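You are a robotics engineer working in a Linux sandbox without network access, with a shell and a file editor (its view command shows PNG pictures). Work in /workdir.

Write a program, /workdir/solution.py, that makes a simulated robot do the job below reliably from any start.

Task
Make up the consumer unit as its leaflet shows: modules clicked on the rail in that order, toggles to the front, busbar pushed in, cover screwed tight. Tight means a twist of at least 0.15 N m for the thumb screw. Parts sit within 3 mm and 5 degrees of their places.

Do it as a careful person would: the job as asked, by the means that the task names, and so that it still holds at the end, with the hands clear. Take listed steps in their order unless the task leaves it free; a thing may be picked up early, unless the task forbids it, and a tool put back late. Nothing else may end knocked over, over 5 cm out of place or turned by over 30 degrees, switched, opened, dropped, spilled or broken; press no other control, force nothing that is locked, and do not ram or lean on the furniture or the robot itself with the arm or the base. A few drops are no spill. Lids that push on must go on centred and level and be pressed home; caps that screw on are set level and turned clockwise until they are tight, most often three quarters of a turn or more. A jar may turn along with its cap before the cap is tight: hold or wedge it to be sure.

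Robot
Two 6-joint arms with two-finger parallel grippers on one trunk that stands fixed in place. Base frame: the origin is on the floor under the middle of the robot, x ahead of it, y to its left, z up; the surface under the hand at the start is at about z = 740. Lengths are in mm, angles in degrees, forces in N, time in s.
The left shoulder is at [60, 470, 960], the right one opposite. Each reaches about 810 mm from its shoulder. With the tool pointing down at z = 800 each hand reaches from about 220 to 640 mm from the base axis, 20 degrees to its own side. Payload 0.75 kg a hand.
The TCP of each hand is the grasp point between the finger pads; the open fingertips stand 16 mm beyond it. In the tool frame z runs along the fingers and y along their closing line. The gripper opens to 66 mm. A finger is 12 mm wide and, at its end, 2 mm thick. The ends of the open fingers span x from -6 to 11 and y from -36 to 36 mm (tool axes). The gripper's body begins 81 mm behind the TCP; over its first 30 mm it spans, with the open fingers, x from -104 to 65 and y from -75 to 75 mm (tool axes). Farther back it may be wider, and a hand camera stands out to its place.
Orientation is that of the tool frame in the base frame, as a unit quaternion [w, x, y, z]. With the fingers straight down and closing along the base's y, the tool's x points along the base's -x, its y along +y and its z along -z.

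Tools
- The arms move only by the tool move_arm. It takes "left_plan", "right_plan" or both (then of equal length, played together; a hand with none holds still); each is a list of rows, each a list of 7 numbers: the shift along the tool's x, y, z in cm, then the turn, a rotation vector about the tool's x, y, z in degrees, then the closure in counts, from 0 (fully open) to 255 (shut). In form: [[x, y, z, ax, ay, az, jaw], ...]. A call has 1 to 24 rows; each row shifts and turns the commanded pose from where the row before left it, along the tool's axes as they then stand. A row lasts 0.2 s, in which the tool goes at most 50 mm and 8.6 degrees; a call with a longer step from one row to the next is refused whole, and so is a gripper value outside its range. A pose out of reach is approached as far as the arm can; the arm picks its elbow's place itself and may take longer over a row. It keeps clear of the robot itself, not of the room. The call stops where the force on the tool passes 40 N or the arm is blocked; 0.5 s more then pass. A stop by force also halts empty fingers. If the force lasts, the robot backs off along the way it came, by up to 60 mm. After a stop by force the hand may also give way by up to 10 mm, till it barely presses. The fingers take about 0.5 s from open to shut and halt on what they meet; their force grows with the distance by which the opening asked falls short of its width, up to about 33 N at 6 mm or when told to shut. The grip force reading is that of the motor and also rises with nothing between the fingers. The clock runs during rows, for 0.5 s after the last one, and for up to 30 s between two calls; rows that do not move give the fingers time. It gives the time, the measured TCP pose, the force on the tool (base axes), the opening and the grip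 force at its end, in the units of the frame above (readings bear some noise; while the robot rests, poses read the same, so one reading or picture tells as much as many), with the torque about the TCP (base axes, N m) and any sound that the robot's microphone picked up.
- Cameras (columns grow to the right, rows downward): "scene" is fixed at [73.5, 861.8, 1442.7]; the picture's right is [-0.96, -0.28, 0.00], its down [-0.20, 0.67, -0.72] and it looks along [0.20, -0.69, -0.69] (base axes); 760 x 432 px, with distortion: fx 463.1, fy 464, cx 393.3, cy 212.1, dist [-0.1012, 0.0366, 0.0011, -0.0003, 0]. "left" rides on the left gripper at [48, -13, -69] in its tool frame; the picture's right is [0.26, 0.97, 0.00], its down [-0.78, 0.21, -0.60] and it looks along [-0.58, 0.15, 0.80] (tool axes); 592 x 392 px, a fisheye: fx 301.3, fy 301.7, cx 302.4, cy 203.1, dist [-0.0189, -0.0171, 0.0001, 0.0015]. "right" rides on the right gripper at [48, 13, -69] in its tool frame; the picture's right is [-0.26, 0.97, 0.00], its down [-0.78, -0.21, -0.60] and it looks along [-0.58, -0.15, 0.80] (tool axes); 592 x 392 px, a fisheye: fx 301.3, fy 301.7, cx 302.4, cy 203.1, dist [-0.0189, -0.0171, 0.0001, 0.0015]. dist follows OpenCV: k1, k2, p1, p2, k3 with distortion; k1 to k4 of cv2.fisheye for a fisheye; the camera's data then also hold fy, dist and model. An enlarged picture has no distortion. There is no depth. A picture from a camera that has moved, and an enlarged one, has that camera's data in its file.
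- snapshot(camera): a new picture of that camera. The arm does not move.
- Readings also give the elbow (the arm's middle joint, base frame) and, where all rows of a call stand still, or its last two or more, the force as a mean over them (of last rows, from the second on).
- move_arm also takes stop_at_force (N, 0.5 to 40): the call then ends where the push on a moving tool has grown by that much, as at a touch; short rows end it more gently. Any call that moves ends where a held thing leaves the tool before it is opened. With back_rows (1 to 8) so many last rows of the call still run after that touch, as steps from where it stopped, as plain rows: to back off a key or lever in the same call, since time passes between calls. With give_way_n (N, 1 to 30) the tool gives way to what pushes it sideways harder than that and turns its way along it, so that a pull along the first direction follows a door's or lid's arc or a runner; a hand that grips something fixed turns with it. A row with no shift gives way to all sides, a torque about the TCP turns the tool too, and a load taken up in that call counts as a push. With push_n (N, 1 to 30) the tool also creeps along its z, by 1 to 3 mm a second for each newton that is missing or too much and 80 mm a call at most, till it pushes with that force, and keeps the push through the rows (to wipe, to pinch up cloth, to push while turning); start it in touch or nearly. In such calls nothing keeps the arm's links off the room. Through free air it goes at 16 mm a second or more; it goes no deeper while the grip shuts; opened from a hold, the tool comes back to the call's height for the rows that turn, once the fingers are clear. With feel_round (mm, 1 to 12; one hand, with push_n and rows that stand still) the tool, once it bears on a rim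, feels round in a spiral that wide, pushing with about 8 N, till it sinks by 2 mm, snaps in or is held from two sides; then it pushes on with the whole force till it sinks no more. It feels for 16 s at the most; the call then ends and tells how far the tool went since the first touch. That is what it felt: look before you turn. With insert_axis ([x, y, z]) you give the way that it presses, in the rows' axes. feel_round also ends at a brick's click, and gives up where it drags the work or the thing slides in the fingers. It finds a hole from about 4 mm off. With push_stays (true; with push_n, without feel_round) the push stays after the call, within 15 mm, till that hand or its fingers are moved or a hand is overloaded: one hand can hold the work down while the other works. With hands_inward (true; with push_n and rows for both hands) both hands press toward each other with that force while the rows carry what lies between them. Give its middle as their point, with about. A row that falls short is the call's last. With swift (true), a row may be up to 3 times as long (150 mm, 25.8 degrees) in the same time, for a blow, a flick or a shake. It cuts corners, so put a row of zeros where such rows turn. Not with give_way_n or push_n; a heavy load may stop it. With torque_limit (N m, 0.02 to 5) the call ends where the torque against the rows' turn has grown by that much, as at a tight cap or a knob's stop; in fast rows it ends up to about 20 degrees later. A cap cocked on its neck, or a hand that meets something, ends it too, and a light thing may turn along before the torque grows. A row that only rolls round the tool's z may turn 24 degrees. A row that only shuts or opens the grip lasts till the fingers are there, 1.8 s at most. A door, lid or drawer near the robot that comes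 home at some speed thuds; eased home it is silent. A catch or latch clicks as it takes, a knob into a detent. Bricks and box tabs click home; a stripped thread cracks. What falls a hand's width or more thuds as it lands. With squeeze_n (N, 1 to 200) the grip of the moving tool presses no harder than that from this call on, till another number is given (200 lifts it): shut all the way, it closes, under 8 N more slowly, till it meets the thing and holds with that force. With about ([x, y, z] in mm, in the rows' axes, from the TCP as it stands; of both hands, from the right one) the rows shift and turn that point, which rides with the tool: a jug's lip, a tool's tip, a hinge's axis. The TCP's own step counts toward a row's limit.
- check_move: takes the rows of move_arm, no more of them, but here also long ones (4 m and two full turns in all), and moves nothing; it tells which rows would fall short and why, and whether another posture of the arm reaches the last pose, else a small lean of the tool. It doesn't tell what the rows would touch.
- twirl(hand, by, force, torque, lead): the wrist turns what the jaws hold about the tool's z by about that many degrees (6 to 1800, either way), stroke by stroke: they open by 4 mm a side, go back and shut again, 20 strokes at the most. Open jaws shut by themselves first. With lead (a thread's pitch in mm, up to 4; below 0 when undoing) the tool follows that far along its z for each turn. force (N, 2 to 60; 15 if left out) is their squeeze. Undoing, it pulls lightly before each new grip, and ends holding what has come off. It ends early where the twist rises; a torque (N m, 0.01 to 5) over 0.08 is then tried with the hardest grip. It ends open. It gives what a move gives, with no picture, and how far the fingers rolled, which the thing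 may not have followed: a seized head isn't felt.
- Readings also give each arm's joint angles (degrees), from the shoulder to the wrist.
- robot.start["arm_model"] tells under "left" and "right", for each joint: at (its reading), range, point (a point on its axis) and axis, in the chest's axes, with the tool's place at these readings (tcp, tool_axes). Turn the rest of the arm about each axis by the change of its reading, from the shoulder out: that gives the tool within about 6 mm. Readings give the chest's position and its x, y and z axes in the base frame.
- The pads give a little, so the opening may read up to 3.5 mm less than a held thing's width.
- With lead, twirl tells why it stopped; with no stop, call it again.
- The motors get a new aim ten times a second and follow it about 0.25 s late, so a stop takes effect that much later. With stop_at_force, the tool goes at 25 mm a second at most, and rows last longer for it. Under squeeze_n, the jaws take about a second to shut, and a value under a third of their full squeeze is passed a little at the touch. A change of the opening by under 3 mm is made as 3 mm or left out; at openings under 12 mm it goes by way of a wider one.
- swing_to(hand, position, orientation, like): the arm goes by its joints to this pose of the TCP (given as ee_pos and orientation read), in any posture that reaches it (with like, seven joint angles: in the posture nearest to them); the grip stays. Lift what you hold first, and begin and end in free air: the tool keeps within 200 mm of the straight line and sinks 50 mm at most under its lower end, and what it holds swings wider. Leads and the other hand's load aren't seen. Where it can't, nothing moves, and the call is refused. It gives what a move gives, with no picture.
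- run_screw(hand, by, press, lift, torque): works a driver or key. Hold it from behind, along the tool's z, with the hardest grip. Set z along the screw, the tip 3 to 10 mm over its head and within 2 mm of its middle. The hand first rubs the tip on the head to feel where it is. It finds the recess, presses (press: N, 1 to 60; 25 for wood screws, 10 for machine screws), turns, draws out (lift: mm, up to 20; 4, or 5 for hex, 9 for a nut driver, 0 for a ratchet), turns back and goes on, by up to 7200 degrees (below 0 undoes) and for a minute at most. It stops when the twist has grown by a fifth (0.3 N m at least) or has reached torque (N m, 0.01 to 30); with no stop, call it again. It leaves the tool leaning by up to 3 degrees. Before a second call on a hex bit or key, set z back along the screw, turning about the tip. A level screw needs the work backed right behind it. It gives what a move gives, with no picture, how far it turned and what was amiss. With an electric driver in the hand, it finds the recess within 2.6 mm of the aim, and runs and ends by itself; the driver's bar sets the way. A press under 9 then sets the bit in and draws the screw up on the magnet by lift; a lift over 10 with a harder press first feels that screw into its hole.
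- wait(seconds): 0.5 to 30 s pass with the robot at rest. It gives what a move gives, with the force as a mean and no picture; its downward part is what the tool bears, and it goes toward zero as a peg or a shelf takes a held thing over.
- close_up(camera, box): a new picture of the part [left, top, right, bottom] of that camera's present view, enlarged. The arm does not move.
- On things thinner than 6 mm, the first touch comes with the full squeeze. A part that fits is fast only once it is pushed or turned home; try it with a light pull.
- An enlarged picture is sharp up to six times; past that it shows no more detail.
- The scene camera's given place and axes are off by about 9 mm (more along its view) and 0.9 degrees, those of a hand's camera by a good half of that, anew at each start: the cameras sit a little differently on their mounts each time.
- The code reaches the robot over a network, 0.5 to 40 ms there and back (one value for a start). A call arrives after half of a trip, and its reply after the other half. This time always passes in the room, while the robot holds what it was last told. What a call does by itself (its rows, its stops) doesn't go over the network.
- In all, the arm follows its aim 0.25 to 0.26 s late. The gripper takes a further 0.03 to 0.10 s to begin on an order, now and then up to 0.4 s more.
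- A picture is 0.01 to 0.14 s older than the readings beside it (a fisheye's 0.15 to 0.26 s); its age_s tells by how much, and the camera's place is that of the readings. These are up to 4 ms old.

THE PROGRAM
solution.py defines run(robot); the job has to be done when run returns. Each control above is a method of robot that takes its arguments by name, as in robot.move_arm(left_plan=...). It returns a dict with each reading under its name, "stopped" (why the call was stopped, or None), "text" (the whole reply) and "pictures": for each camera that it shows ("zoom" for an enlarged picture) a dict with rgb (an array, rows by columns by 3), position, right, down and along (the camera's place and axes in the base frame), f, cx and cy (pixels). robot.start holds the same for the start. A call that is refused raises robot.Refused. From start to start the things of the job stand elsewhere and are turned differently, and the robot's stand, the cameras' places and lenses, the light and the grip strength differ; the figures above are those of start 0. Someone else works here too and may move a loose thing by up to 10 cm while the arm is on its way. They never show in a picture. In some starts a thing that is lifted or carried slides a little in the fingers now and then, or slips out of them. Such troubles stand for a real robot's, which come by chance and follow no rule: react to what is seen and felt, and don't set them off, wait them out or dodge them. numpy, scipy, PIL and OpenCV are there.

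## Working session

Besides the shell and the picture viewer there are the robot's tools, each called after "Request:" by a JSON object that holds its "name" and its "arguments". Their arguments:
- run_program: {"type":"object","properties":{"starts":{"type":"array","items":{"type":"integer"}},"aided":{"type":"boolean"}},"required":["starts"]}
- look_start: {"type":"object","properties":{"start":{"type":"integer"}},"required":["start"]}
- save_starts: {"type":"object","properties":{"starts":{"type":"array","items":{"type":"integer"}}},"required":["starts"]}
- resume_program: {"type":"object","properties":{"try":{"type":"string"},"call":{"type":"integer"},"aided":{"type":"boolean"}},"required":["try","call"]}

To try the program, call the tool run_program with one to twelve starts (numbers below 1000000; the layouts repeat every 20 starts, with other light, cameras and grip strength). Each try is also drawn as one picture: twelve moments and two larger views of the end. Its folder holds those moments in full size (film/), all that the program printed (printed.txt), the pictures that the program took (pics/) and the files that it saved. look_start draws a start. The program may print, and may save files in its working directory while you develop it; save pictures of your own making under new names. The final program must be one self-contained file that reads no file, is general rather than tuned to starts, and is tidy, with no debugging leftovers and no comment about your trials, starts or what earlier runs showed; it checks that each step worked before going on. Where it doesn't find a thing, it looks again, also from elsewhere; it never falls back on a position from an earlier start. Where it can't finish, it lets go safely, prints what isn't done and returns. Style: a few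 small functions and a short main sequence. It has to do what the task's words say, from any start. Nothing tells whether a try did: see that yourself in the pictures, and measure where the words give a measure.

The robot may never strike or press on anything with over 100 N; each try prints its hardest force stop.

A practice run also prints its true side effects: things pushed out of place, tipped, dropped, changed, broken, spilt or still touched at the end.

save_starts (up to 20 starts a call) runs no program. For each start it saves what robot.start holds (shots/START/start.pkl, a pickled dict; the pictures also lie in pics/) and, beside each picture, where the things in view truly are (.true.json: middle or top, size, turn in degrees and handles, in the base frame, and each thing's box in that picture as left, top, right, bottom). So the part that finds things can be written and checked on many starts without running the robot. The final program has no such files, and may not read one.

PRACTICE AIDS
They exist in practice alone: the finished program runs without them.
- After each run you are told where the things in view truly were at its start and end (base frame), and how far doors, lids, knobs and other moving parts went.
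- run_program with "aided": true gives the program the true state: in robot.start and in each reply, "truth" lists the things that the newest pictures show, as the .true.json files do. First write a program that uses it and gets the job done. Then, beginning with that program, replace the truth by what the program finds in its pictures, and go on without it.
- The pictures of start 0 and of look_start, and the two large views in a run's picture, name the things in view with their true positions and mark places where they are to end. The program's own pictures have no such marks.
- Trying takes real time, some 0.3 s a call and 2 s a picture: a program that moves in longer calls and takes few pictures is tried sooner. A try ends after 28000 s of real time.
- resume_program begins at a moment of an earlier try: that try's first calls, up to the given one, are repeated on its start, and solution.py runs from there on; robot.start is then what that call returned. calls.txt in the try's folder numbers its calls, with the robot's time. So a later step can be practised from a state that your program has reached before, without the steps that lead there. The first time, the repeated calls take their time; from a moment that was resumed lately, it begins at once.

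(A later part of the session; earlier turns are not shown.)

```bash
cd /workdir; cat src/detect.py src/plan.py
```

```text
from calib import *


# ---------------------------------------------------------------- finding things

class EdgeMaps:
    """The edges of several views, laid on level planes over a patch of the bench and sorted by bearing."""
    BINS, RIM = 12, 90

    def __init__(self, views, low, high, cell):
        self.low, self.cell, self.planes = np.array(low, float), cell, {}
        self.size = np.int32((high - self.low) / cell) + 1
        self.views = [(view, *self.outline(view)) for view in views]

    @staticmethod
    def outline(view):
        """The view's mask of what the hand leaves free, and rays to its edges and a step along them."""
        def rays(uv):
            return np.c_[(uv - view.centre) / view.f, np.ones(len(uv))] @ view.pose[:3, :3].T

        h, w = view.img.shape[:2]
        grid = np.stack(np.meshgrid(np.arange(4, w, 8), np.arange(4, h, 8)), -1)
        free = view.shows(view.pose[:3, 3] + 200 * rays(grid.reshape(-1, 2))).reshape(grid.shape[:2])
        free = cv2.resize(cv2.erode(np.float32(free), np.ones((3, 3))), (w, h))
        slope = np.stack([cv2.Sobel(view.img, cv2.CV_32F, 1 - k, k) / 4 for k in (0, 1)], -1)
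        slope = np.take_along_axis(slope, norm(slope, axis=3).argmax(2)[..., None, None], 2)[:, :, 0]
        v, u = np.nonzero(cv2.Canny(np.int16(1000 * slope[..., 0]), np.int16(1000 * slope[..., 1]), 35, 50, L2gradient=True) * (free > 0.5))
        size, along = norm(slope[v, u], axis=1), unit_vector(slope[v, u])[:, ::-1] * [1, -1]
        order = np.argsort(size)
        return free, rays(np.c_[u, v])[order], rays(np.c_[u, v] + along)[order], (size ** 2 / (size ** 2 + 0.08 ** 2))[order]

    def plane(self, z):
        """By bearing and cell, from 0 to 4: how well the views agree on an edge at this height."""
        if z not in self.planes:
            w, h = self.size + 2 * self.RIM
            origin = self.low - self.RIM * self.cell
            total, cover = np.zeros((self.BINS, h, w), np.float32), np.zeros((h, w), np.float32)
            for view, free, at, ahead, strength in self.views:
                eye = view.pose[:3, 3]
                a, b = ((eye + r * ((z - eye[2]) / r[:, 2:].clip(None, -0.2)) - [*origin, 0]) / self.cell for r in (at, ahead))
                ok = ((a[:, :2] > 0) & (a[:, :2] < [w - 1, h - 1])).all(1) & (at[:, 2] < -0.2)
                bearing = np.arctan2(*(b - a)[ok, 1::-1].T) / np.pi * self.BINS
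                marks = np.zeros_like(total)
                for k in np.floor(bearing), np.ceil(bearing):
                    marks[np.int32(k) % self.BINS, np.int32(a[ok, 1] + 0.5), np.int32(a[ok, 0] + 0.5)] = strength[ok]
                total += [cv2.dilate(m, np.ones((3, 3))) for m in marks]
                K = np.array([[view.f, 0, view.centre[0]], [0, view.f, view.centre[1]], [0, 0, 1]])
                H = K @ view.pose[:3, :3].T @ np.c_[np.eye(3, 2) * self.cell, [*origin, z] - eye]
                cover += cv2.warpPerspective(free, H, (int(w), int(h)), flags=cv2.WARP_INVERSE_MAP)
            total /= cover.clip(1)
            self.planes[z] = np.uint8((total - 0.6 * cv2.blur(total.mean(0), (5, 5))).clip(0, 0.8) * 5 + 0.5)
        return self.planes[z]

    def sweep(self, thing, level):
        """The poses of the thing on a level, best first by the edges that they meet."""
        (w, h), shape = self.size, thing.shape
        best, which, poses = np.zeros((h, w), np.float32), np.zeros((h, w), int), []
        for rest in *thing.rests, *thing.stands:
            rest = shift(*-apply(rest, thing.middle)[:2], level) @ rest
            P, D = apply(rest, shape.P), shape.D @ rest[:3, :3].T
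            seen = np.flatnonzero(shape.seen_from(apply(inv(rest), [0, 0, level + 350])) & (np.abs(D[:, 2]) < 0.5))
            seen = seen[np.linspace(0, len(seen) - 1, 60).astype(int)]
            planes = [self.plane(z) for z in 2 * self.cell * np.round(P[seen, 2] / (2 * self.cell))]
            for yaw in np.linspace(0, 360, 2 * int(1.6 * norm(P[seen, :2], axis=1).max() / self.cell + 6), endpoint=False):
                cells = np.int32(apply(turn(z=yaw), P[seen])[:, :2] / self.cell + self.RIM + 0.5)
                bins = np.int32(np.round((np.degrees(np.arctan2(D[seen, 1], D[seen, 0])) + yaw) / 180 * self.BINS)) % self.BINS
                total = np.zeros((h, w), np.uint8)
                for plane, k, (i, j) in zip(planes, bins, cells):
                    total += plane[k, j:j + h, i:i + w]
                better = total > best
                best[better], which[better] = total[better], len(poses)
                poses.append(turn(z=yaw) @ rest)
        rank = best + cv2.GaussianBlur(best, (0, 0), 1) / 240
        j, i = np.nonzero(rank == cv2.dilate(rank, np.ones((7, 7))))
        order = np.argsort(-rank[j, i])[:400]
        return [shift(*(self.low + self.cell * np.array([i, j]))) @ poses[which[j, i]] for j, i in zip(j[order], i[order])]


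def lookalikes(thing, T):
    """A pose and those that may be taken for it: turned half round and, for the busbar, off by a tooth."""
    about = shift(*apply(T, thing.middle))
    return [about @ turn(z=a) @ inv(about) @ T @ shift(x) for a in (0, 180) for x in (0, -PITCH, PITCH)[:3 if thing.name == 'busbar' else 1]]


def spot(view, thing, near):
    """The best fit of a large thing within 250 mm of a point, in a view whose pose is only roughly known."""
    poses = EdgeMaps([view], near[:2] - 250, near[:2] + 250, 3.0).sweep(thing, near[2])[:3]
    return max((best_fit([(view, thing.shape)], T, (5, 5, 10, 3, 3, 2), tries=8) for pose in poses for T in lookalikes(thing, pose)),
               key=lambda r: r[1])


def confirm(views, thing, T, others):
    """Fits the thing near T in the views that show it. Gives its pose and its score."""
    hull = apply(T, thing.corners)
    views = sorted(views, key=lambda view: norm(view.pose[:2, 3] - T[:2, 3]) / 1000 - view.shows(hull).mean())[:3]
    sights = [(view, thing.shape) for view in views if view.shows(hull).mean() > 0.45]
    if not sights:
        return T, 0.0, None
    for _ in range(3):
        before, frame = T, shift(*apply(T, thing.middle))
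        T, score = fit(sights, T, leeway(T, (3, 3, 2, 5, 5, 5), frame), (8, 5, 3), others)
        if score < 0.5 or norm(gap(before, T)[3:]) < 3:
            break
    fits = [fit([sight], T, leeway(T, (2, 2, 1, 0.5, 0.5, 1), frame), (4, 3), others) for sight in sights]
    fits = sorted(zip(fits, sights), key=lambda r: -r[0][1])
    scores = [score for (_, score), _ in fits]
    names = [name for (G, _), (view, _) in fits for name in [name_of(view, thing, G, others)] if name and in_shade(view, thing, G, others)]
    return T, (scores[0] + sum(scores)) / (len(scores) + 1), names[0] if names else None


HUES = {'red': (2, -1, -1), 'yellow': (3, 2, -5), 'green': (-1, 2, -1), 'blue': (-1, 0, 1)}
SHADES = {'screw': (box_corners((-4, -4, 20), (4, 4, 24)), -2.0, -0.4),
          'busbar': ([(x, 0, 10) for x in range(-56, 57, 16)], -0.9, -0.15),
          'blank': ([(0, y, 62) for y in (-15, -5, 5, 15)] + [(0, y, 42) for y in (-34, 34)], -0.35, 1.0)}


def in_shade(view, thing, T, others):
    """Whether a colourless thing at T shows as the grey that it should be, against the picture's white."""
    if thing.name not in SHADES:
        return True
    points, darkest, brightest = SHADES[thing.name]
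    P = apply(T, points)[view.shows(apply(T, points), others)]
    if 2 * len(P) < len(points):
        return False
    shade = np.median(view.sample(view.project(P)[None])[0], 0) - np.percentile(view.img[::8, ::8], 99, (0, 1))
    return darkest < shade.mean() < brightest and np.ptp(shade) < 0.27


def name_of(view, thing, T, others):
    """What a thing of this shape at T is, if the view tells: modules go by their toggles' colours."""
    if thing.name not in (*HUES, 'black', 'blank'):
        return thing.name
    half, _, top = thing.corners[-1]
    xs = (half - 5) * unit_vector(apply(inv(T), view.pose[:3, 3]))[0] + np.array([-1.5, 0, 1.5])
    toggle = apply(T, list(product(xs, [-12.4, -11.4, -10.4, *[11.4, 12.4, 13.4] * (thing.name == 'blank')], [top - 4])))
    body = apply(T, list(product(xs, np.linspace(10, 21, 6), [NOSE_TOP - 2])))
    if not view.shows(np.r_[toggle, body], others).all():
        return None
    toggle, body = (view.sample(view.project(P)[None])[0] for P in (toggle, body))
    tint = toggle.mean(0) - np.percentile(body, 85, axis=0)
    name_of.tint = tint  # dev
    hues = unit_vector(np.array(list(HUES.values()))) @ tint
    if hues.max() > 0.13 - 0.1 * min(tint.mean(), 0):
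        return list(HUES)[hues.argmax()]
    return 'black' if tint.mean() < -0.4 else 'blank'


def hole_votes(views, blank, near, others):
    """How many more views tell that the blank has its terminal's hole at its front than at its back."""
    votes = 0
    for view in views:
        T, score = fit([(view, blank.shape)], near, leeway(near, (3, 3, 1, 0.5, 0.5, 1)), (8, 5, 3), others)
        slant = unit_vector(apply(inv(T), view.pose[:3, 3]))[1]
        P = apply(T, list(product((-7, -2, 2, 7), [np.sign(slant) * 41], (21, 23, 25))))
        if score > 0.8 and abs(slant) > 0.27 and view.shows(P, others).all():
            contrast = view.sample(view.project(P)[None]).reshape(4, -1).mean(1) @ [0.5, -0.5, -0.5, 0.5]
            votes += np.sign(slant) * (int(contrast < 0.01) - int(contrast > 0.07))
    return votes


def overlaps(thing, T, others):
    """Whether the thing at T would stand in the room of one of the others."""
    core = apply(T, thing.middle + np.r_[0.6 * (thing.corners - thing.middle), [[0, 0, 0]]])
    return any(((P > other.corners[0] - 1) & (P < other.corners[-1] + 1)).all(1).any()
               for other in others for P in [apply(inv(other.pose), core)])


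def rested(thing, T, board):
    """The pose with the thing set on the board or the table, and set level if it nearly is."""
    def ground(P):
        return board.pose[2, 3] - BOARD_HEIGHT * (np.abs(apply(inv(board.pose), P)) > board.corners[-1] + 3)[..., :2].any(-1)

    middle = shift(*apply(T, thing.middle))
    for rest in *thing.rests, *thing.stands:
        up = (T @ inv(rest))[:3, 2]
        if up[2] > np.cos(np.radians(20 if thing.name == 'screw' else 5)):
            T = middle @ swing(up, [0, 0, 1]) @ inv(middle) @ T
            return shift(z=ground(middle[:3, 3]) - (T @ inv(rest))[2, 3]) @ T
    P = apply(T, thing.shape.P)
    return shift(z=(ground(P) - P[:, 2]).max()) @ T
from detect import *


# ---------------------------------------------------------------- planning grasps and regrasps

CARRY, HOVER, REGRASP = 102, 90, 10         # heights over the board for loads and fingertips; the cost of a regrasp


class Relief:
    """The heights of all that stands on the bench, widened by a margin."""
    CELL, ORIGIN = 2.0, np.array([0, -800])

    def __init__(self, board, things):
        self.level = board.pose[2, 3]
        xy = np.stack(np.meshgrid(np.arange(450), np.arange(900)), -1) * self.CELL + self.ORIGIN
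        behind = (xy - board.pose[:2, 3]) @ board.pose[:2, 1] - 185
        self.heights = np.float32(self.level - BOARD_HEIGHT + 1.4 * behind.clip(0))      # the table and the leaflet
        self.heights[xy[..., 0] < 172] = self.level + 90                                # the robot's stand
        for thing in board, *things:
            for low, high in thing.shape.boxes:
                P, mask = apply(thing.pose, box_corners(low, high)), np.zeros(self.heights.shape, np.uint8)
                cv2.fillConvexPoly(mask, cv2.convexHull(np.int32(np.round((P[:, :2] - self.ORIGIN) / self.CELL))), 1)
                np.maximum(self.heights, P[:, 2].max(), out=self.heights, where=mask > 0)
        self.heights = cv2.dilate(self.heights, np.ones((3, 3)))
        self.wide = cv2.dilate(self.heights, np.ones((7, 7)))

    def under(self, P, wide=False):
        ij = np.int32((P[..., :2] - self.ORIGIN) / self.CELL + 0.5).clip(0, np.array(self.heights.shape[::-1]) - 1)
        return (self.wide if wide else self.heights)[ij[..., 1], ij[..., 0]]


def backed_off(T, floor):
    """Tool poses drawn back along the fingers till their tips are above the floor."""
    T, fall = T.copy(), np.maximum(-T[..., 2, 2], 0.6)
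    T[..., :3, 3] -= T[..., :3, 2] * np.maximum((floor - T[..., 2, 3]) / fall + 16.4, 30)[..., None]
    return T


def grasp_costs(arm, thing, G, opening, poses, relief, fingers=True):
    """How awkward the grasp G is with the thing at each of the poses; infinite where it can't be made.
    Without fingers, only the rest of the hand has to keep clear."""
    T, cost = poses @ G, np.full(len(poses), np.inf)
    which = np.flatnonzero(T[:, 2, 2] < -0.35)
    lifted = T[which]
    lifted[:, 2, 3] += relief.level + CARRY - apply(poses[which], thing.corners)[..., 2].min(1)
    q = np.array([arm.postures(P) for P in (T[which], lifted, backed_off(T[which], relief.level + HOVER))])
    q, which = q[:, np.isfinite(q).all((0, 2))], which[np.isfinite(q).all((0, 2))]
    points = hand_points(opening)[fingers | (hand_points(opening)[:, 2] < -30)]
    P, need = apply(T[which], points), np.interp(points[:, 2], [-81, 0], [10, 1.5])
    strain = np.maximum.reduce([36 - q[..., 2], 25 - q[..., 4], np.abs(q[..., 3]) - 70, np.abs(q[..., 5]) - 155, 0 * q[..., 0]])
    awkward = strain.max(0) / 5 + np.abs(q[0, :, 3::2]).sum(1) / 500 + 1.5 * (P[..., 2] - relief.under(P, wide=True) < need).any(1)
    awkward += 40 * (T[which, 2, 2] + 0.56).clip(0)
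    cost[which] = np.where((P[..., 2] - relief.under(P) < need).any(1), np.inf, awkward)
    return cost


def free_places(thing, board, relief):
    """Poses in which the thing can be put down on the board or just beside it, and how cramped each is."""
    grid = np.array([board.pose @ shift(x, y) for x in range(-400, 521, 20) for y in range(-133, 140, 10)])
    grid[:, 2, 3] = relief.under(grid[:, :3, 3])
    grid = grid[grid[:, 2, 3] < relief.level + 1]
    places, costs = [], []
    for i, rest in enumerate(thing.rests):
        low, high = apply(rest, thing.corners).min(0), apply(rest, thing.corners).max(0)
        middle, half = (low + high) / 2 * [1, 1, 0], (high - low) / 2 + 3
        foot = np.array(list(product(*(np.linspace(-h, h, int(h / 6) + 2) for h in half[:2]), [0])))
        for yaw in range(0, 360, 30):
            P = apply(grid @ turn(z=yaw), foot)
            flat = (np.abs(relief.under(P) - P[..., 2]) < 1).all(1)
            P = P[flat]
            places.append(grid[flat] @ turn(z=yaw) @ shift(*-middle) @ rest)
            costs.append(1.5 * (relief.under(P, wide=True) > P[..., 2] + 1).any(1) + 2 * (i > 0) + 2 * (P[:, 0, 2] < relief.level - 1))
    return np.concatenate(places), np.concatenate(costs)


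def plan_grasp(arms, thing, goal, board, relief):
    """The best next grasp toward having the thing in the first arm's hand, fit to go to the goal; with no
    goal, toward having it elsewhere. Gives the arm, the grasp and, unless that is the last one, places to
    put it down with their costs. Gives None where there is no way."""
    ways = list(product(arms, thing.grasps))

    def costs(poses):
        return np.array([grasp_costs(arm, thing, g.pose, g.opening, poses, relief) + g.cost for arm, g in ways])

    def last_cost(arm, g):
        if arm is not arms[0] or not g.final:
            return np.inf
        return 0 if goal is None else grasp_costs(arm, thing, g.pose, g.opening, goal @ thing.twins, relief, False).min()

    now, last = costs(thing.pose @ thing.twins), np.array([last_cost(*way) for way in ways])
    here, onward = now.min(1), np.full(len(ways), np.inf)
    direct = onward if goal is None else last
    if REGRASP < (here + direct).min() and here.min() < np.inf:
        places, cramp = free_places(thing, board, relief)
        there = costs(places)
        for _ in range(3):
            worth = (there + np.minimum(last, onward)[:, None]).min(0) + cramp + REGRASP
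            onward = (there + worth).min(1, initial=np.inf)
    total = here + np.minimum(direct, onward)
    best = total.argmin()
    if np.isinf(total[best]):
        return None
    thing.pose = thing.pose @ thing.twins[now[best].argmin()]
    return *ways[best], None if direct[best] <= onward[best] else (places, worth)
```

```bash
cd /workdir; cat src/bench.py src/dbg.py stub.py build.py
```

```text
from plan import *
import dbg  # dev


# ---------------------------------------------------------------- what is known of the bench

class Bench:
    """The two arms, and the things with the places where they were last seen."""
    PARKED = {'left': down((280, 520, 1050), 0), 'right': down((280, -380, 1050), 0)}
    SIGHTS = [(-300, 10), (-170, 50), (-20, 130), (120, 120), (200, 0), (270, 110), (340, -20), (420, 80)]     # from the unit

    def __init__(self, robot, loose):
        self.arms = self.left, self.right = Arm(robot, 'left'), Arm(robot, 'right')
        self.board, self.unit, self.loose = Thing('board', board_shape()), Thing('unit', unit_shape()), loose
        self.level, self.working, self.calibrated, self.rng = TABLE + BOARD_HEIGHT, None, [], np.random.default_rng(0)
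        self.last_grasp = False         # whether the left hand's load is gripped fit to go to its place

    def things(self, but=None):
        for arm in self.arms:
            if arm.load:
                arm.load.pose = arm.pose @ arm.grasp
        return [t for t in (self.unit, *self.loose) if t is not but and (t is self.unit or not t.lost)]

    def missing(self):
        return [t for t in (self.unit, *self.loose) if t.lost]

    def blockers(self, but):
        return [(t.shape, t.pose) for t in self.things(but)]

    def relief(self, but):
        return Relief(self.board, self.things(but))

    def pick(self, name):
        """The loose thing of that name; of two alike, the upright one or else the one farther back."""
        alike = [t for t in self.things() if t.name == name]
        if not alike:
            raise Trouble(f'no {name} part was found')
        return max(alike, key=lambda t: (t.pose[2, 2] > 0.9, t.pose[:3, 3] @ self.board.pose[:3, 1]))

    def fitted(self, thing, place):
        """From now on the thing is part of the unit."""
        self.loose.remove(thing)
        self.unit.shape.join(thing.shape, place[:3, 3])

    def use(self, arm):
        """Gets the other arm out of this one's way, and calibrates this one the first time."""
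        other = self.right if arm is self.left else self.left
        if self.working is not arm:
            other.travel(self.PARKED[other.hand], 880)
        self.working = arm
        if arm not in self.calibrated:
            self.calibrate(arm)
            self.calibrated.append(arm)

    def find_unit(self, arm):
        """Looks along the bench till the unit shows."""
        for y in 240, 120, 380, 0, 500, 240, -100:
            target = np.array([370, y, self.level])
            for view in overview(arm, target, self.rng):
                T, score = spot(view, self.unit, target)
                dbg.log('spot', y, '%.2f' % score, dbg.pv(T), dbg.keep('first', arm, view))  # dev
                if score > 0.8:
                    return shift(*T[:2, 3], self.level) @ turn(z=yaw_of(T))
        raise Trouble('the unit was not found')

    def calibrate(self, arm):
        """Finds the camera's mount and the joints' offsets by looking at the fingers and the unit."""
        unit, known = self.unit, bool(self.calibrated)
        for _ in range(3):
            if measure_fingers(arm) > 0.8:
                break
            arm.go(shift(z=15) @ arm.pose @ turn(z=40))
        for _ in range(3):
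            unit.pose, seen, worst = unit.pose if known else self.find_unit(arm), [], np.inf
            for pose in varied_outlooks(arm, unit.pose[:3, 3], self.rng):
                arm.go(pose)
                view = arm.look(apply(unit.pose, unit.corners), 25 if len(seen) < 2 else 12)
                T, score = best_fit([(view, unit.shape)], unit.pose, (12, 12, 8, 2, 2, 3), tries=20)
                T, score = (T, score) if score > 0.82 else spot(view, unit, unit.pose[:3, 3])
                dbg.log('cal', arm.hand, arm.q.round(), 'score %.2f' % score, gap(unit.pose, T), dbg.keep('cal', arm, view))  # dev
                if score > 0.78:
                    seen.append((arm.q - arm.PLAY * arm.side, inv(arm.pose) @ T))
                    unit.pose, worst = solve_offsets(arm, seen, unit.pose, known)
            dbg.log('offsets', arm.offset, 'flange', gap(np.eye(4), arm.flange), 'worst %.1f' % worst, 'unit', dbg.pv(unit.pose))  # dev
            if len(seen) >= 4 and worst < 5:
                self.level = unit.pose[2, 3]
                return
            known = False
        raise Trouble(f'the {arm.hand} arm could not be calibrated')

    def survey(self):
        """Finds all things afresh; while any is missing, looks again from elsewhere."""
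        self.use(self.working or self.left)
        views = {arm: [] for arm in self.arms}
        for thing in self.unit, *self.loose:
            thing.lost = True
        for again in range(3):
            for arm in sorted(self.arms, key=lambda arm: arm is not self.working):
                targets = apply(self.unit.pose, np.c_[self.SIGHTS + again * self.rng.uniform(-40, 40, (8, 2)), np.zeros(8)])
                for target in targets[(targets[:, 1] > 40) == (arm is self.left)][::1 if arm is self.left else -1]:
                    self.use(arm)
                    arm.grip(66, at_once=False)
                    views[arm] += overview(arm, target, self.rng)
                    dbg.keep('s', arm, views[arm][-1])  # dev
            self.search([group for group in views.values() if group])
            if not self.missing():
                return

    def search(self, groups):
        """Places the missing things where the views show them: all views together, then each arm's own."""
        area, views = apply(self.unit.pose, box_corners((-540, -200, 0), (540, 230, 0)))[:, :2], sum(groups, [])
        if self.board.pose is None:
            self.find_board(views, area)
        for group in [views] + groups * (len(groups) > 1):
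            maps, hunches, fits = EdgeMaps(group, area.min(0), area.max(0), 2.0), {}, defaultdict(list)
            for depth, least in (3, 0.8), (15, 0.72):
                for shape, thing in {thing.shape: thing for thing in self.missing()}.items():
                    alike = [t for t in self.missing() if t.shape is shape]
                    if shape not in hunches:
                        swept = [T for T in maps.sweep(thing, self.level) if thing is self.unit or not overlaps(thing, T, [self.unit])]
                        hunches[shape] = iter([t.pose for t in alike if t.pose is not None] + swept)
                    for pose in islice((T for T in hunches[shape] if not self.taken(thing, T)), depth + len(alike)):
                        fits[shape] += [confirm(group, thing, T, self.blockers(thing)) for T in lookalikes(thing, pose)]
                    for T, score, name in sorted(fits[shape], key=lambda r: -r[1]):
                        for found in [t for t in alike if t.lost and t.name == name and score > least and not self.taken(t, T)][:1]:
                            self.place(found, T, views)
                            dbg.log('found', found.name, len(group), depth, '%.2f' % score, dbg.pv(found.pose))  # dev
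            if not self.missing():
                return

    def taken(self, thing, T):
        return overlaps(thing, T, [t for t in self.things(thing) if t is not self.unit])

    def place(self, thing, T, views):
        """Notes where a thing was found. The blank's two ends differ only by a hole; unless that shows, it faces as before."""
        if thing.name == 'blank':
            former = self.board.pose if thing.pose is None else thing.pose
            if hole_votes(views, thing, T, self.blockers(thing)) + 0.5 * T[:3, 1] @ former[:3, 1] < 0:
                T = T @ turn(z=180)
        in_unit = thing is not self.unit and overlaps(thing, T, [self.unit])
        thing.pose, thing.lost = T if in_unit else rested(thing, T, self.board), False

    def find_board(self, views, area):
        poses = EdgeMaps(views, area.min(0), area.max(0), 5.0).sweep(self.board, self.level)[:3]
        poses = [T for pose in poses for T in lookalikes(self.board, pose) if T[:3, 0] @ self.unit.pose[:3, 0] > 0.7]
        sights = [(view, self.board.shape) for view in views]
        fits = [fit(sights, T, leeway(T, (8, 8, 0.01, 0.01, 0.01, 1)), (12, 8, 5), self.blockers(None))
                for T in (*poses, self.unit.pose @ shift(y=30))]
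        dbg.log('board', [(round(s, 2), dbg.pv(inv(self.unit.pose) @ T)[[0, 1, 5]]) for T, s in fits])  # dev
        self.board.pose = max(fits, key=lambda r: r[1])[0]

    def refind(self, view, thing, spread):
        """Corrects a thing's pose by a picture."""
        others, spreads = self.blockers(thing), [spread, np.multiply(spread, (4, 4, 1, 1, 1, 3)), (7, 7, 3, 8, 8, 4)]
        T, score = track(view, thing, thing.pose, spreads[:2 if thing is self.unit else 3], None, others)
        dbg.log('  refind', thing.name, '%.2f' % score, gap(thing.pose, T), dbg.show(view, [(thing.shape, T)], thing.name, others))  # dev
        if score < 0.55 or norm(gap(thing.pose, T)[:3]) > 14 and name_of(view, thing, T, others) not in (thing.name, None):
            thing.lost = True
            raise Trouble(f'the {thing.name} part is not where it was')
        thing.pose, thing.lost = T, False

    def check_load(self, arm, view, spread):
        """Finds how the load sits in the fingers."""
        thing, spreads = arm.load, [spread, np.multiply(spread, (3, 1, 3, 2, 6, 2))]
        T, score = track(view, thing, arm.pose @ arm.grasp, spreads, arm.pose @ shift(z=10), self.blockers(thing))
        dbg.log('  held', thing.name, '%.2f' % score, gap(arm.grasp, inv(arm.pose) @ T), 'w', arm.width, dbg.show(view, [(thing.shape, T)], 'held', self.blockers(thing)))  # dev
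        if score < 0.45:
            raise Trouble(f'the {thing.name} part has slid in the fingers')
        arm.grasp = inv(arm.pose) @ T


def track(view, thing, T, spreads, frame, others):
    """The best fit near T within the first of the spreads or, while that is poor, within the next."""
    best = T, -1.0
    for i, spread in enumerate(spreads):
        if best[1] < 0.72:
            found = best_fit([(view, thing.shape)], T, spread, frame, 30 if i else 12, others)
            best = found if found[1] > best[1] + 0.05 else best
    return best
"""development hooks: logging of moves and overlays of fits"""
import pickle,time,os,sys
import vis,arm
from arm import *
np.set_printoptions(precision=2,suppress=True,linewidth=220)
N=[0]; cv2.setNumThreads(0)
def draw(view,items,others=(),scale=1):
    im=np.ascontiguousarray((255*(view.rgb[:,:,::-1]/255.)**.8).astype(np.uint8))
    for shape,T in items:
        m=edge_marks(view,shape,T,[o for o in list(items)+list(others) if o[1] is not T],3)
        if not len(m[0]): continue
        w=edge_rows(view,T,m,0.9)[:,1]
        for p,ww in zip(view.project(apply(T,m[0])),w): cv2.circle(im,(int(round(p[0]*16)),int(round(p[1]*16))),16,(0,255,0) if ww>.4 else (255,0,255),-1,cv2.LINE_AA,4)
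    return im
def show(view,items,tag='',others=()):
    N[0]+=1; os.makedirs('ov',exist_ok=True)
    cv2.imwrite(f'ov/{N[0]:03d}_{tag}.jpg',draw(view,items,others),[1,88]); return N[0]
def truth(robot,name,k=0):
    t=[t for t in robot.start['truth'] if t['name']==name][k]
    return shift(*t['centre'][:2],t['foot_top_z'][0])@turn(z=t['yaw'])
def pv(T): return np.r_[T[:3,3],rotvec(T@turn(z=-yaw_of(T)))[:2],yaw_of(T)]
class Proxy:
    """counts calls, logs replies"""
    def __init__(s,robot,n=0): s.r=robot; s.n=n; s.start=robot.start; s.Refused=robot.Refused; s.f=open('calls.log','w')
    def __getattr__(s,name):
        def f(**kw):
            t=time.time(); r=getattr(s.r,name)(**kw); s.n+=1
            if name not in('close_up','snapshot','check_move'):
                h=kw.get('hand') or ('left' if 'left_plan' in kw else 'right' if 'right_plan' in kw else 'left')
                extra={k:v for k,v in r.items() if not k.startswith(('left','right','chest','stopped in','stops so')) and k not in('t','text','pictures','truth') and v}
                opts={k:(len(v) if k.endswith('plan') else v) for k,v in kw.items()}
                print(s.n,r['t'],name,opts,r[h+'_ee_pos'],'F',r[h+'_wrist_force'],'M',r[h+'_ft_torque'],'w',r[h+'_grip_width'],r[h+'_grip_force'],extra or '',file=s.f,flush=True)
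            return r
        return f
LOGF=[]
def log(*a):
    if not LOGF: LOGF.append(open('dev.log','w'))
    print(*a,file=LOGF[0],flush=True)
class Pk(pickle.Pickler):
    def persistent_id(s,o): return 'robot' if isinstance(o,Proxy) else None
def checkpoint(robot,name,state):
    with open(f'ck_{name}.pkl','wb') as f: pickle.dump((robot.n,N[0]),f); Pk(f).dump(state)
    log('CHECKPOINT',name,'call',robot.n)
def restore(robot,path):
    class U(pickle.Unpickler):
        def persistent_load(s,p): return robot
    with open(path,'rb') as f:
        robot.n,N[0]=pickle.load(f); return U(f).load()
def pic(path):
    import json
    j=json.load(open(path+'.json')); j['rgb']=cv2.imread(path+'.png')[:,:,::-1]
    return View(j,camera_pose(j))
def parfit(views,make,par,names,Ts,spread,rounds=3,step=.4):
    """coordinate search on shape parameters; one pose per view"""
    par=dict(par)
    def sc(p):
        sh=make(**p); out=[fit([(v,sh)],T,spread,(5,3)) for v,T in zip(views,Ts)]
        return np.mean([o[1] for o in out]),[o[0] for o in out]
    best,Ts=sc(par)
    for r in range(rounds):
        for n in names:
            for d in (step,-step,3*step,-3*step):
                while True:
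                    p=dict(par); p[n]+=d; s,T2=sc(p)
                    if s>best+1e-4: best,par,Ts=s,p,T2
                    else: break
        step/=2
    return par,best,Ts
KEPT=[]
def keep(tag,a,v):
    KEPT.append(dict(tag=tag,hand=a.hand,pose=v.pose,tool=a.pose,width=a.width,rgb=v.rgb,f=v.f,c=v.centre)); return len(KEPT)
import sys; sys.path.insert(0,'/workdir/src')
from exp import *
def run(robot): work(robot,leaf=True)
"""builds the single-file program from src/ ; usage: python3 build.py out.py"""
import re,sys
LOCAL='geo vis parts arm calib detect plan bench job'.split()
out=[]
for m in LOCAL:
    lines=open(f'/workdir/src/{m}.py').read().split('\n')
    lines=[l for l in lines if not l.rstrip().endswith('# dev') and not re.match(r'from (%s) import \*'%'|'.join(LOCAL),l)]
    out.append('\n'.join(lines).strip('\n'))
head=open('/workdir/src/head.txt').read()
open(sys.argv[1],'w').write(head+'\n\n\n'.join(out)+'\n')
```

```bash
cd /workdir; cat src/job.py
```

```text
from bench import *


# ---------------------------------------------------------------- handling

WIDE = [110, 0, 490, 330]       # the part of a hand camera's view that shows the load and what is under it


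class Seat:
    """A place for an arm's load, fixed to the unit or the board. Offsets are in the base's axes."""

    def __init__(self, bench, arm, base, place):
        self.bench, self.arm, self.base, self.place = bench, arm, base, place

    def tool(self, x=0.0, y=0.0, z=0.0):
        return self.base.pose @ shift(x, y, z) @ self.place @ inv(self.arm.grasp)

    def off(self):
        return gap(self.place, inv(self.base.pose) @ self.arm.pose @ self.arm.grasp)

    def look(self, spread=3):
        """Finds the load and the unit afresh."""
        arm, size = self.arm, norm(self.arm.load.corners[-1] - self.arm.load.middle)
        view = arm.picture([0, 0, 592, 392] if size > 100 else WIDE)
        near = view if size > 30 else arm.look(apply(arm.pose @ arm.grasp, arm.load.corners))
        self.bench.check_load(arm, near, (1.5, 0.5, 1.5, 2 if size > 100 else 1, 1.5 if size > 30 else 3, 1))
        self.bench.refind(view, self.base, (spread, spread, 1.5, 0.3, 0.3, spread / 3))
        dbg.log(' off', self.off())  # dev

    def approach(self, *offsets):
        """Brings the load over the seat and nearer, offset by offset, with a look at each."""
        self.arm.travel(self.tool(*offsets[0]), self.bench.level + CARRY)
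        self.look(6)
        for offset in offsets[1:]:
            self.arm.go(self.tool(*offset), step=np.clip(offset[2] / 2, 3, 20))
            self.look()

    def slide(self, *offsets):
        """Slides the load through the offsets while it bears lightly, so that it sinks where it can."""
        z = self.off()[2]
        self.arm.bear(z, *[self.tool(x, y, z) for x, y in offsets])
        dbg.log(' slid', self.off(), self.arm.reading('wrist_force'))  # dev

    def touch_down(self, x, y, z):
        """Settles the load at an offset and lets it down from there till it bears."""
        self.arm.settle(self.tool(x, y, z), 1.0, 5)
        dbg.log(' settled', self.off(), self.arm.reply['t'])  # dev
        self.arm.bear(z)
        dbg.log(' touch', self.off(), self.arm.reading('wrist_force'), self.arm.reply['t'])  # dev

    def press(self, force):
        self.arm.press(-force * self.base.pose[:3, 2])
        dbg.log(' press', force, self.off(), self.arm.reading('wrist_force'), self.arm.sounds)  # dev

    def holds(self):
        """Tries the load with a light pull."""
        self.arm.press()
        rise = self.arm.bear(12, force=-4)
        dbg.log(' pull', rise, self.off(), self.arm.reading('wrist_force'))  # dev
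        return rise < 7


def take(bench, arm, thing, grasp):
    """Looks at the thing afresh, grips it, lifts it and sees how it sits in the fingers."""
    bench.use(arm)
    arm.opening = grasp.opening
    arm.grip(grasp.opening, at_once=False)
    hover = backed_off(thing.pose @ grasp.pose, bench.level + HOVER)
    aside = hover @ shift(np.clip(apply(inv(grasp.pose), thing.corners)[:, 0].max() - 35, 0, 45))
    arm.travel(hover if np.isnan(arm.postures(aside)).any() else aside, bench.level + HOVER + 10)
    tilt = 0.4 if np.abs(thing.pose[2, :3]).max() > 0.998 else 3
    bench.refind(arm.look(apply(thing.pose, thing.corners), 25), thing, (6, 6, 1 + tilt, tilt, tilt, 3 if thing.name != 'screw' else 6))
    T = thing.pose @ grasp.pose
    arm.go(backed_off(T, bench.level + HOVER), T @ shift(z=-22), step=20)
    arm.go(T @ shift(z=-5), step=8)
    arm.settle(T, 1.3, 4)
    dbg.log('  settled', gap(T, arm.pose))  # dev
    arm.grip(0)
    if not -3.5 < arm.width - grasp.span < 2.5:
        raise Trouble(f'the fingers missed the {thing.name} part')
    arm.load, arm.grasp = thing, inv(arm.pose) @ thing.pose
    arm.go(arm.raised(T, bench.level + CARRY), step=20)
    bench.check_load(arm, arm.look(apply(arm.pose @ arm.grasp, thing.corners)), (3, 0.7, 3, 4 if thing.name == 'cover' else 1, 3, 1))
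    dbg.log('  grip vs plan', gap(grasp.pose, inv(arm.grasp)))  # dev


def let_go(bench, arm, opening=None):
    """Lets up, opens the fingers and draws them back."""
    arm.press()
    if arm.load:
        arm.load.pose, arm.load = arm.pose @ arm.grasp, None
    arm.grip(opening or arm.opening)
    arm.go(backed_off(arm.pose, bench.level + HOVER), step=20)


def put_down(bench, arm, places, costs):
    """Sets the load down at the best of the places that its present grasp allows."""
    thing = arm.load
    costs = costs + grasp_costs(arm, thing, inv(arm.grasp), arm.opening, shift(z=3) @ places, bench.relief(thing))
    if np.isinf(costs.min(initial=np.inf)):
        raise Trouble(f'there is no room to put the {thing.name} part down')
    seat = Seat(bench, arm, bench.board, inv(bench.board.pose) @ places[np.argmin(costs)])
    dbg.log(' put down', dbg.pv(seat.place), costs.min())  # dev
    arm.travel(seat.tool(z=16), bench.level + CARRY)
    arm.go(seat.tool(z=9), step=4)
    dbg.log(' above', seat.off(), arm.reply['t'])  # dev
    arm.bear(12)
    dbg.log(' touch', seat.off(), arm.reading('wrist_force'), arm.reply['t'])  # dev
    let_go(bench, arm)
    thing.pose = rested(thing, thing.pose, bench.board)


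def make_room(bench, thing):
    """Moves the nearest loose neighbour that can be gripped away from a thing."""
    middle = apply(thing.pose, thing.middle)
    others = {other: norm(apply(other.pose, other.shape.P) - middle, axis=1).min() for other in bench.things(thing)[1:]}
    for other in sorted((other for other in others if others[other] < 170), key=others.get):
        plan = plan_grasp(bench.arms, other, None, bench.board, bench.relief(other))
        if plan:
            arm, grasp, (places, costs) = plan
            dbg.log('ROOM', other.name, arm.hand, dbg.pv(other.pose), 'tool z', (other.pose @ grasp.pose)[:3, 2], grasp[1:])  # dev
            take(bench, arm, other, grasp)
            return put_down(bench, arm, places, costs + (230 - norm(places[:, :3, 3] - middle, axis=1)).clip(0) / 5)
    raise Trouble(f'no way to grip the {thing.name} part was found')


def fetch(bench, name, place):
    """Gets a thing into the left hand, gripped so that it can go to a place in the unit; gives that seat."""
    left, thing = bench.left, bench.left.load or bench.pick(name)
    for _ in range(8):
        goal, relief = bench.unit.pose @ place, bench.relief(thing)
        if left.load:
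            costs = grasp_costs(left, thing, inv(left.grasp), left.opening, goal @ thing.twins, relief, False)
            return Seat(bench, left, bench.unit, place @ thing.twins[costs.argmin()])
        plan, bench.last_grasp = plan_grasp(bench.arms, thing, goal, bench.board, relief), False
        if not plan:
            make_room(bench, thing)
            continue
        arm, grasp, onward = plan
        dbg.log('TAKE', thing.name, arm.hand, dbg.pv(thing.pose), 'tool z', (thing.pose @ grasp.pose)[:3, 2], grasp[1:], 't', bench.working.reply['t'])  # dev
        take(bench, arm, thing, grasp)
        if onward:
            put_down(bench, arm, *onward)
        bench.last_grasp = not onward
    raise Trouble(f'the {name} part could not be brought into the left hand')


# ---------------------------------------------------------------- the steps

MODULES = [('red', -81), ('black', -45), ('blue', -18), ('yellow', 0), ('blue', 18),
           ('green', 36), ('yellow', 54), ('green', 72), ('blank', 90)]
BUSBAR_X, BUSBAR_Y = 18, -33


def click_on(bench, name, x):
    """Clicks a module on the rail. It comes down a little to the right and to the back, clear of its
    neighbour and the ribs, and slides forward till its feet drop over the rail."""
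    seat = fetch(bench, name, shift(x, RAIL_Y, SEAT_Z))
    arm, right = seat.arm, 0.8 if x < MODULES[-1][1] else -0.2
    seat.approach((5, 0, 88), (4, 2, 28))
    arm.sounds = ''
    try:
        for _ in range(4):
            arm.go(seat.tool(right, 2, 25), step=4)
            arm.go(seat.tool(right, 2, 12), step=4)
            seat.look()
            arm.bear(1)
            dbg.log(' touch', seat.off(), arm.reading('wrist_force'), arm.reply['t'])  # dev
            if seat.off()[2] > 2:
                seat.slide((right, 2), (right, -2.5), (right, 1.5), (-0.5, -0.3))
            for force in range(8, 29, 4):
                if 'snap' not in arm.sounds and seat.off()[2] < 9:
                    seat.press(force)
            if 'snap' in arm.sounds:
                break
            arm.press()
            arm.go(seat.tool(*seat.off()[:2], 28), step=6)
            seat.look()
    except Trouble as trouble:
        print(f'Trouble: {trouble}.')
    if 'snap' not in arm.sounds:
        raise Trouble(f'the {name} module did not click')
    bench.fitted(arm.load, seat.place)
    let_go(bench, arm)


def lay_busbar(bench):
    """Lays the busbar on the ribs, with its teeth before the modules' terminals."""
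    seat = fetch(bench, 'busbar', shift(BUSBAR_X, -52, RIB_TOP))
    seat.approach((0, 0, 72), (0, 0, 34), (0, 0, 13))
    for _ in range(5):
        seat.touch_down(0, 0, 7)
        seat.look()
        if (np.abs(seat.off()) < [1.8, 4, 5, 5, 3, 2]).all():
            return let_go(bench, seat.arm, 21)
        seat.arm.go(seat.tool(z=14), step=6)
    raise Trouble('the busbar would not lie straight')


def push_busbar(bench):
    """Pushes the busbar in with the fingertips, steering it sideways as it goes. Unless it lies on the ribs, lays it there first."""
    arm, unit, bar = bench.left, bench.unit, bench.pick('busbar')

    def off():
        return gap(shift(BUSBAR_X, BUSBAR_Y, RIB_TOP), inv(unit.pose) @ bar.pose)

    def on_ribs():
        return (np.abs(off() + [0, 12, 0, 0, 0, 0]) < [3.2, 16, 7, 10, 5, 4]).all()

    def tips(y, z=36, x=0.0):
        return unit.pose @ shift(BUSBAR_X + x, y, z) @ down((0, 0, 0), -90, -15) @ shift(-7.35, 0, -16.4)

    def look():
        view = arm.picture(WIDE)
        bench.refind(view, unit, (3, 3, 1.5, 0.3, 0.3, 1))
        bench.refind(view, bar, (6, 6, 1, 1, 1, 2))
        dbg.log(' bar', dbg.pv(inv(unit.pose) @ bar.pose), 'tip', apply(inv(unit.pose) @ arm.pose, [7.35, 0, 16.4]), arm.reading('wrist_force'))  # dev

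    if arm.load or not on_ribs():
        lay_busbar(bench)
    bench.use(arm)
    arm.grip(44, at_once=False)
    arm.travel(tips(-68, 70), bench.level + HOVER)
    look()
    if not on_ribs():
        raise Trouble('the busbar lies askew')
    y = BUSBAR_Y + off()[1] - 15
    arm.go(tips(y, 42), step=8)
    arm.settle(tips(y + 3), 1.5, 4)
    for y in np.linspace(y + 8, BUSBAR_Y - 7, 5):
        look()
        x = gap(tips(y), arm.pose)[:3] @ unit.pose[:3, 0]
        arm.go(tips(y, x=np.clip(x - 1.3 * off()[0], -6, 6)), step=2)
        bar.pose = unit.pose @ shift(BUSBAR_X + off()[0], min(BUSBAR_Y, y + 7.5), RIB_TOP)
    for force in 8, 14, 20:
        arm.press(force * unit.pose[:3, 1])
        look()
        if off()[1] > -1.2:
            break
    home = (np.abs(off()) < [2.7, 2, 3.5, 6, 4, 3]).all()
    arm.press()
    arm.go(tips(-52, 38), tips(-57, 90), step=10)
    if not home:
        raise Trouble('the busbar did not go in')
    bench.fitted(bar, shift(BUSBAR_X, BUSBAR_Y, RIB_TOP))


def put_cover_on(bench):
    """Lowers the cover, held by one handle, over the modules' noses onto the unit's walls."""
    seat = fetch(bench, 'cover', shift(z=WALL_TOP))
    arm, thing = seat.arm, seat.arm.load
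    seat.approach((0, 0, 85), (0, 0, 50), (0, 0, 32))
    for _ in range(8):
        seat.touch_down(0, 0, 23)
        seat.look()
        for step in range(3):
            if seat.off()[2] > 4 or norm(seat.off()[:2]) > 1.6:
                seat.slide(*[(0, 2.5), (0, -2.5), (2.5, 0), (-2.5, 0)] * bool(step == 1 and seat.off()[2] > 12), (0, 0))
                seat.look()
        if seat.off()[2] < 4.5:
            break
        arm.go(seat.tool(*seat.off()[:2], 32), step=6)
        seat.look()
    else:
        raise Trouble('the cover would not go down')
    let_go(bench, arm, 18)
    view = arm.picture([0, 0, 592, 392])
    bench.refind(view, thing, (3, 3, 3, 1, 1, 1))
    bench.refind(view, bench.unit, (2, 2, 1.5, 0.3, 0.3, 0.7))
    off = gap(seat.place, inv(bench.unit.pose) @ thing.pose)
    dbg.log(' cover', off)  # dev
    if (np.abs(off) > [4, 4, 5, 3, 3, 2]).any():
        raise Trouble('the cover does not sit right')
    bench.fitted(thing, shift(*off[:2]) @ seat.place)


def stand_screw(bench, x):
    """Stands a screw in the post at x, so that its thread catches."""
    seat = fetch(bench, 'screw', shift(x, POST_Y, POST_TOP - 3))
    arm, thing = seat.arm, seat.arm.load
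    seat.approach((0, 0, 43), (0, 0, 21))
    for aim in np.array([(0, 0), (0, 0), (1, 1), (-1, -1), (1, -1), (-1, 1)]) * 1.2:
        arm.go(seat.tool(*aim, 15), step=4)
        seat.look()
        seat.touch_down(*aim, 12)
        if seat.off()[2] > 4.5:
            seat.slide(*aim + np.array([(0, 0), (2, 0), (0, 2), (-2, 0), (0, -2), (0, 0)]))
        seat.press(8)
        if seat.holds():
            bench.loose.remove(thing)
            return let_go(bench, arm, 32)
        arm.go(seat.tool(z=21), step=6)
    raise Trouble('the screw did not catch in its post')


def turn_screw(bench, x, strokes, till_tight):
    """Turns the screw in the post at x down, stroke by stroke, with a grip that slips before the thread would strip."""
    arm, unit, knob = bench.left, bench.unit, screw()
    knob.pose = unit.pose @ shift(x, POST_Y, POST_TOP - 5)
    bearing = np.degrees(np.arctan2(*(knob.pose[:3, 3] - arm.chain.points[0])[1::-1]))

    def tool(yaw, z=COVER_TOP + WALL_TOP + 6.5):
        return down([*knob.pose[:2, 3], unit.pose[2, 3] + z], bearing + yaw) @ shift(z=-16.4)

    def look():
        bench.refind(arm.picture(WIDE), unit, (3, 3, 1.5, 0.3, 0.3, 1))
        knob.pose = unit.pose @ shift(x, POST_Y, POST_TOP - 5)
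        bench.refind(arm.look(apply(knob.pose, knob.corners)), knob, (1, 1, 3, 1, 1, 1))
        dbg.log(' knob', dbg.pv(inv(unit.pose) @ knob.pose))  # dev
        return (inv(unit.pose) @ knob.pose)[2, 3]

    bench.use(arm)
    arm.opening = 34
    arm.grip(34, at_once=False)
    arm.travel(tool(0, 105), bench.level + HOVER + 10)
    look()
    arm.go(tool(0), step=8)
    for _ in range(strokes):
        arm.roll(arm.q[5] + arm.lead[5] - 105)
        arm.settle(tool(105), 1.8, 2)
        arm.press()
        arm.grip(0)
        if abs(arm.width - 22) > 3:
            raise Trouble('the fingers missed the screw')
        twist = arm.roll(205, torque_limit=0.2)
        dbg.log(' stroke %.3f' % twist, arm.q[5].round(), arm.width, arm.reply['stopped'], arm.sounds)  # dev
        if twist > 0.1 or arm.reply['stopped']:
            twist = np.mean([arm.roll(8) for _ in range(5)][1:])
            dbg.log('  twist %.3f' % twist)  # dev
        arm.press()
        arm.grip(34)
        if twist > 0.19:
            break
    arm.go(tool(np.clip(arm.q[5], -105, 105), 105), step=15)
    if till_tight and (twist < 0.19 or look() > POST_TOP - 6.5):
        raise Trouble('the screw did not get tight')


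# ---------------------------------------------------------------- the job

def recover(bench, afresh):
    """Draws the working hand back. A load is put down unless it can be kept for another try, and all
    things are found again where any is missing or a fresh start is called for."""
    arm = bench.working or bench.left
    if arm.load and arm.width < 4:
        arm.load.lost, arm.load = True, None
    if not arm.load:
        let_go(bench, arm)
    else:
        arm.go(arm.raised(shift(z=10) @ arm.pose, bench.level + CARRY), step=10)
        if bench.last_grasp and not afresh and not bench.unit.lost:
            return
        put_down(bench, arm, *free_places(arm.load, bench.board, bench.relief(arm.load)))
    if afresh or bench.missing():
        bench.survey()


def attempt(bench, step, *arguments):
    """Does a step; after trouble, tidies up and tries it again."""
    for tries in range(7):
        try:
            if tries:
                recover(bench, afresh=tries % 2 == 0)
            return step(bench, *arguments)
        except (Trouble, bench.left.robot.Refused) as trouble:
            print(f'Trouble: {trouble}.')
            dbg.log('TROUBLE', trouble, bench.working.reply['t'])  # dev
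    raise Trouble('there was too much trouble')


def clear_away(bench):
    """Puts down what is still held and takes both hands out of the way."""
    for arm, pose in (bench.right, bench.PARKED['right']), (bench.left, down((330, 60, 1060), 0)):
        try:
            if arm.load:
                put_down(bench, arm, *free_places(arm.load, bench.board, bench.relief(arm.load)))
            arm.travel(pose, 880)
        except (Trouble, arm.robot.Refused) as trouble:
            print(f'Trouble: {trouble}.')


def plan_of_work():
    return [('find the parts', Bench.survey),
            *[(f'click the {name} module on', click_on, name, x) for name, x in MODULES],
            ('push the busbar in', push_busbar), ('put the cover on', put_cover_on),
            ('stand the right screw', stand_screw, POST_X), ('start the right screw', turn_screw, POST_X, 2, False),
            ('stand the left screw', stand_screw, -POST_X), ('tighten the left screw', turn_screw, -POST_X, 18, True),
            ('tighten the right screw', turn_screw, POST_X, 18, True)]


def run(robot):
    bench = Bench(robot, [cover(), *(module(name) for name, _ in MODULES), busbar(), screw(), screw()])
    work = plan_of_work()
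    try:
        while work:
            attempt(bench, *work[0][1:])
            work.pop(0)
    except Trouble:
        print('Not done:', '; '.join(what for what, *_ in work) + '.')
    clear_away(bench)
```

```bash
cd /workdir; cat src/exp.py; cat tmp/smoke.py; ls runs | tail -15; ls tmp
```

```text
from dbg import *
from job import *
ORDER=[n for n,x in MODULES]
def new(robot): return Bench(robot,[cover(),*map(module,ORDER),busbar(),screw(),screw()])
def refresh(b):
    for t in b.loose:
        n=busbar() if t.name=='busbar' else cover() if t.name=='cover' else screw() if t.name=='screw' else module(t.name)
        t.__dict__.update({k:v for k,v in n.__dict__.items() if k not in('pose','lost')})
    return b
def work(robot,ck=None,last=99,leaf=False):
    """runs the job from the start or from a checkpoint file (named by the steps done)"""
    robot=Proxy(robot); first=int(ck.split('_')[-1][:-4]) if ck else 0
    b=refresh(restore(robot,'/workdir/runs/'+ck)) if ck else new(robot)
    try:
        if not ck: b.use(b.left)
        if leaf:
            L=b.left; L.go(down(apply(b.unit.pose,[50,110,290]),0,30),rest=1); cv2.imwrite('leaf.jpg',L.picture([140,0,470,260]).rgb[::-1,::-1,::-1])
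        for i,(what,*step) in list(enumerate(plan_of_work()))[first:last]:
            log('STEP',i,what); attempt(b,*step); checkpoint(robot,str(i+1),b)
            if KEPT: pickle.dump((KEPT,b.unit.pose,robot.start.get('truth')),open(f'log{i}.pkl','wb')); KEPT.clear()
        log('DONE',b.working.reply['t'],'cpu',time.process_time())
    except Trouble as e:
        print('NOT DONE',what,e); log('FAILED',what)
    finally:
        if KEPT: pickle.dump((KEPT,b.unit.pose,robot.start.get('truth')),open('log99.pkl','wb'))
    if last==99: clear_away(b)
"""runs the whole job on a kinematic fake robot, with perception mocked: catches python errors"""
from d4 import *
import job,bench as BB
class Fake:
    class Refused(Exception): pass
    def __init__(s,start,rng): s.start=start; s.t=0; s.rng=rng; s.st={}; s.seat=None
    def attach(s,b):
        s.b=b
        for a in b.arms: s.st[a.hand]=dict(cmd=a.chain.tool.copy(),q=a.chain.home.copy(),w=66.,a=a)
    def reply(s,heard=None):
        r={'t':s.t,'stopped':None,'heard':heard}
        for h,st in s.st.items():
            T=st['cmd']; q=st['a'].chain.solve(T,st['q']); assert q is not None; st['q']=q
            x,y,z,w=Rotation.from_matrix(T[:3,:3]).as_quat()
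            r.update({h+'_ee_pos':T[:3,3].tolist(),h+'_orientation':[w,x,y,z],h+'_joint angles':np.insert(q,2,0).tolist(),h+'_grip_width':st['w'],h+'_grip_force':0,h+'_wrist_force':[0,0,0],h+'_ft_torque':[0,0,s.rng.choice([.03,.3],p=[.5,.5])]})
        return r
    def move_arm(s,left_plan=None,right_plan=None,push_n=None,insert_axis=None,**kw):
        h='left' if left_plan else 'right'; rows=left_plan or right_plan; st=s.st[h]; assert 1<=len(rows)<=24
        for r in rows:
            assert norm(r[:3])<=5 and (norm(r[3:6])<=8.6 or (norm(r[:5])==0 and abs(r[5])<=24)),r
            st['cmd']=st['cmd']@shift(*np.array(r[:3])*10)@turn(*r[3:6]); st['q']=st['a'].chain.solve(st['cmd'],st['q'])
            st['w']=s.span if r[6]==255 else float(np.interp(r[6],[0,90,170,255],[65.9,42.9,21.9,0]))
        s.t+=.2*len(rows)+.5
        if push_n:
            ax=st['cmd'][:3,:3]@insert_axis; d=3*push_n*(.2*len(rows)+.5)
            if ax[2]<0: d=np.clip(s.seat.off()[2]-s.rng.choice([0,0,6,17]),0,d)
            else: d=s.rng.choice([1,1,d])
            st['cmd']=shift(*ax*d)@st['cmd']
        return s.reply('snap' if s.rng.random()<.15 else None)
    def close_up(s,camera,box):
        assert 0<=box[0]<box[2]<=592 and 0<=box[1]<box[3]<=392,box
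        st=s.st[camera]; T=st['cmd']@st['a'].read_mount
        return {'pictures':{'zoom':dict(rgb=np.zeros((8,8,3),np.uint8),position=T[:3,3],right=T[:3,0],down=T[:3,1],along=T[:3,2],f=1,cx=1,cy=1)}}
for nm in sys.argv[1:]:
    b,tr,C=setup(nm,24); rng=np.random.default_rng(1); F=Fake(b.left.robot.start,rng); F.attach(b)
    for a in b.arms: a.robot=F; a.reply=F.reply(); a.band=lambda q:(np.zeros(6),np.zeros(6)); a.strain=lambda q,f:np.zeros(6)
    b.calibrated=list(b.arms); b.working=b.left
    def track(view,thing,T,*a):
        if rng.random()<.02: return T,.3
        if thing.name=='screw' and not any(thing is t for t in b.loose): return T@shift(z=-3),.9
        return T@shift(*rng.normal(size=2)*.3),.9
    BB.track=track; dbg.show=lambda *a:0
    def survey(s):
        for t in s.unit,*s.loose: t.lost=False
    Bench.survey=survey
    if not hasattr(job,'take0'): job.take0=job.take; job.init0=Seat.__init__
    def take(b,a,th,g): F.span=g.span; job.take0(b,a,th,g)
    job.take=take
    def init(s,*a): job.init0(s,*a); F.seat=s
    Seat.__init__=init
    t=time.time()
    for what,*step in plan_of_work()[1:]:
        log('STEP',what)
        try: attempt(b,*step)
        except Trouble as e: print('FAILED',what,e); break
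    clear_away(b); print(nm,'sim',F.t,'real',time.time()-t)
031_start0
032_start0
033_start0
034_start0
034_start9
035_start21
035_start22
035_start23
035_start26
035_start27
035_start30
035_start31
035_start33
035_start34
035_start38
a
a.png
an1.py
an2.py
an3.py
b
b.png
bb.py
bb2.py
built.py
clk.py
cov.py
d.py
d1.py
d10.py
d11.py
d12.py
d2.py
d3.py
d4.py
d5.py
d6.py
d7.py
d8.py
d9.py
dev.log
fing.py
fing2.py
fing3.py
k1.py
k2.py
k3.py
k4.py
k5.py
k6.py
kin.pkl
kin.py
kin0.pkl
kin2.pkl
kin8.pkl
m.jpg
m0.png
m1.png
mod.py
mount.pkl
o1.txt
o2.txt
p.py
p2.py
p3.py
scr.py
smoke.py
t.py
unit.py
unitpar.pkl
v.py
vis_new.py
```

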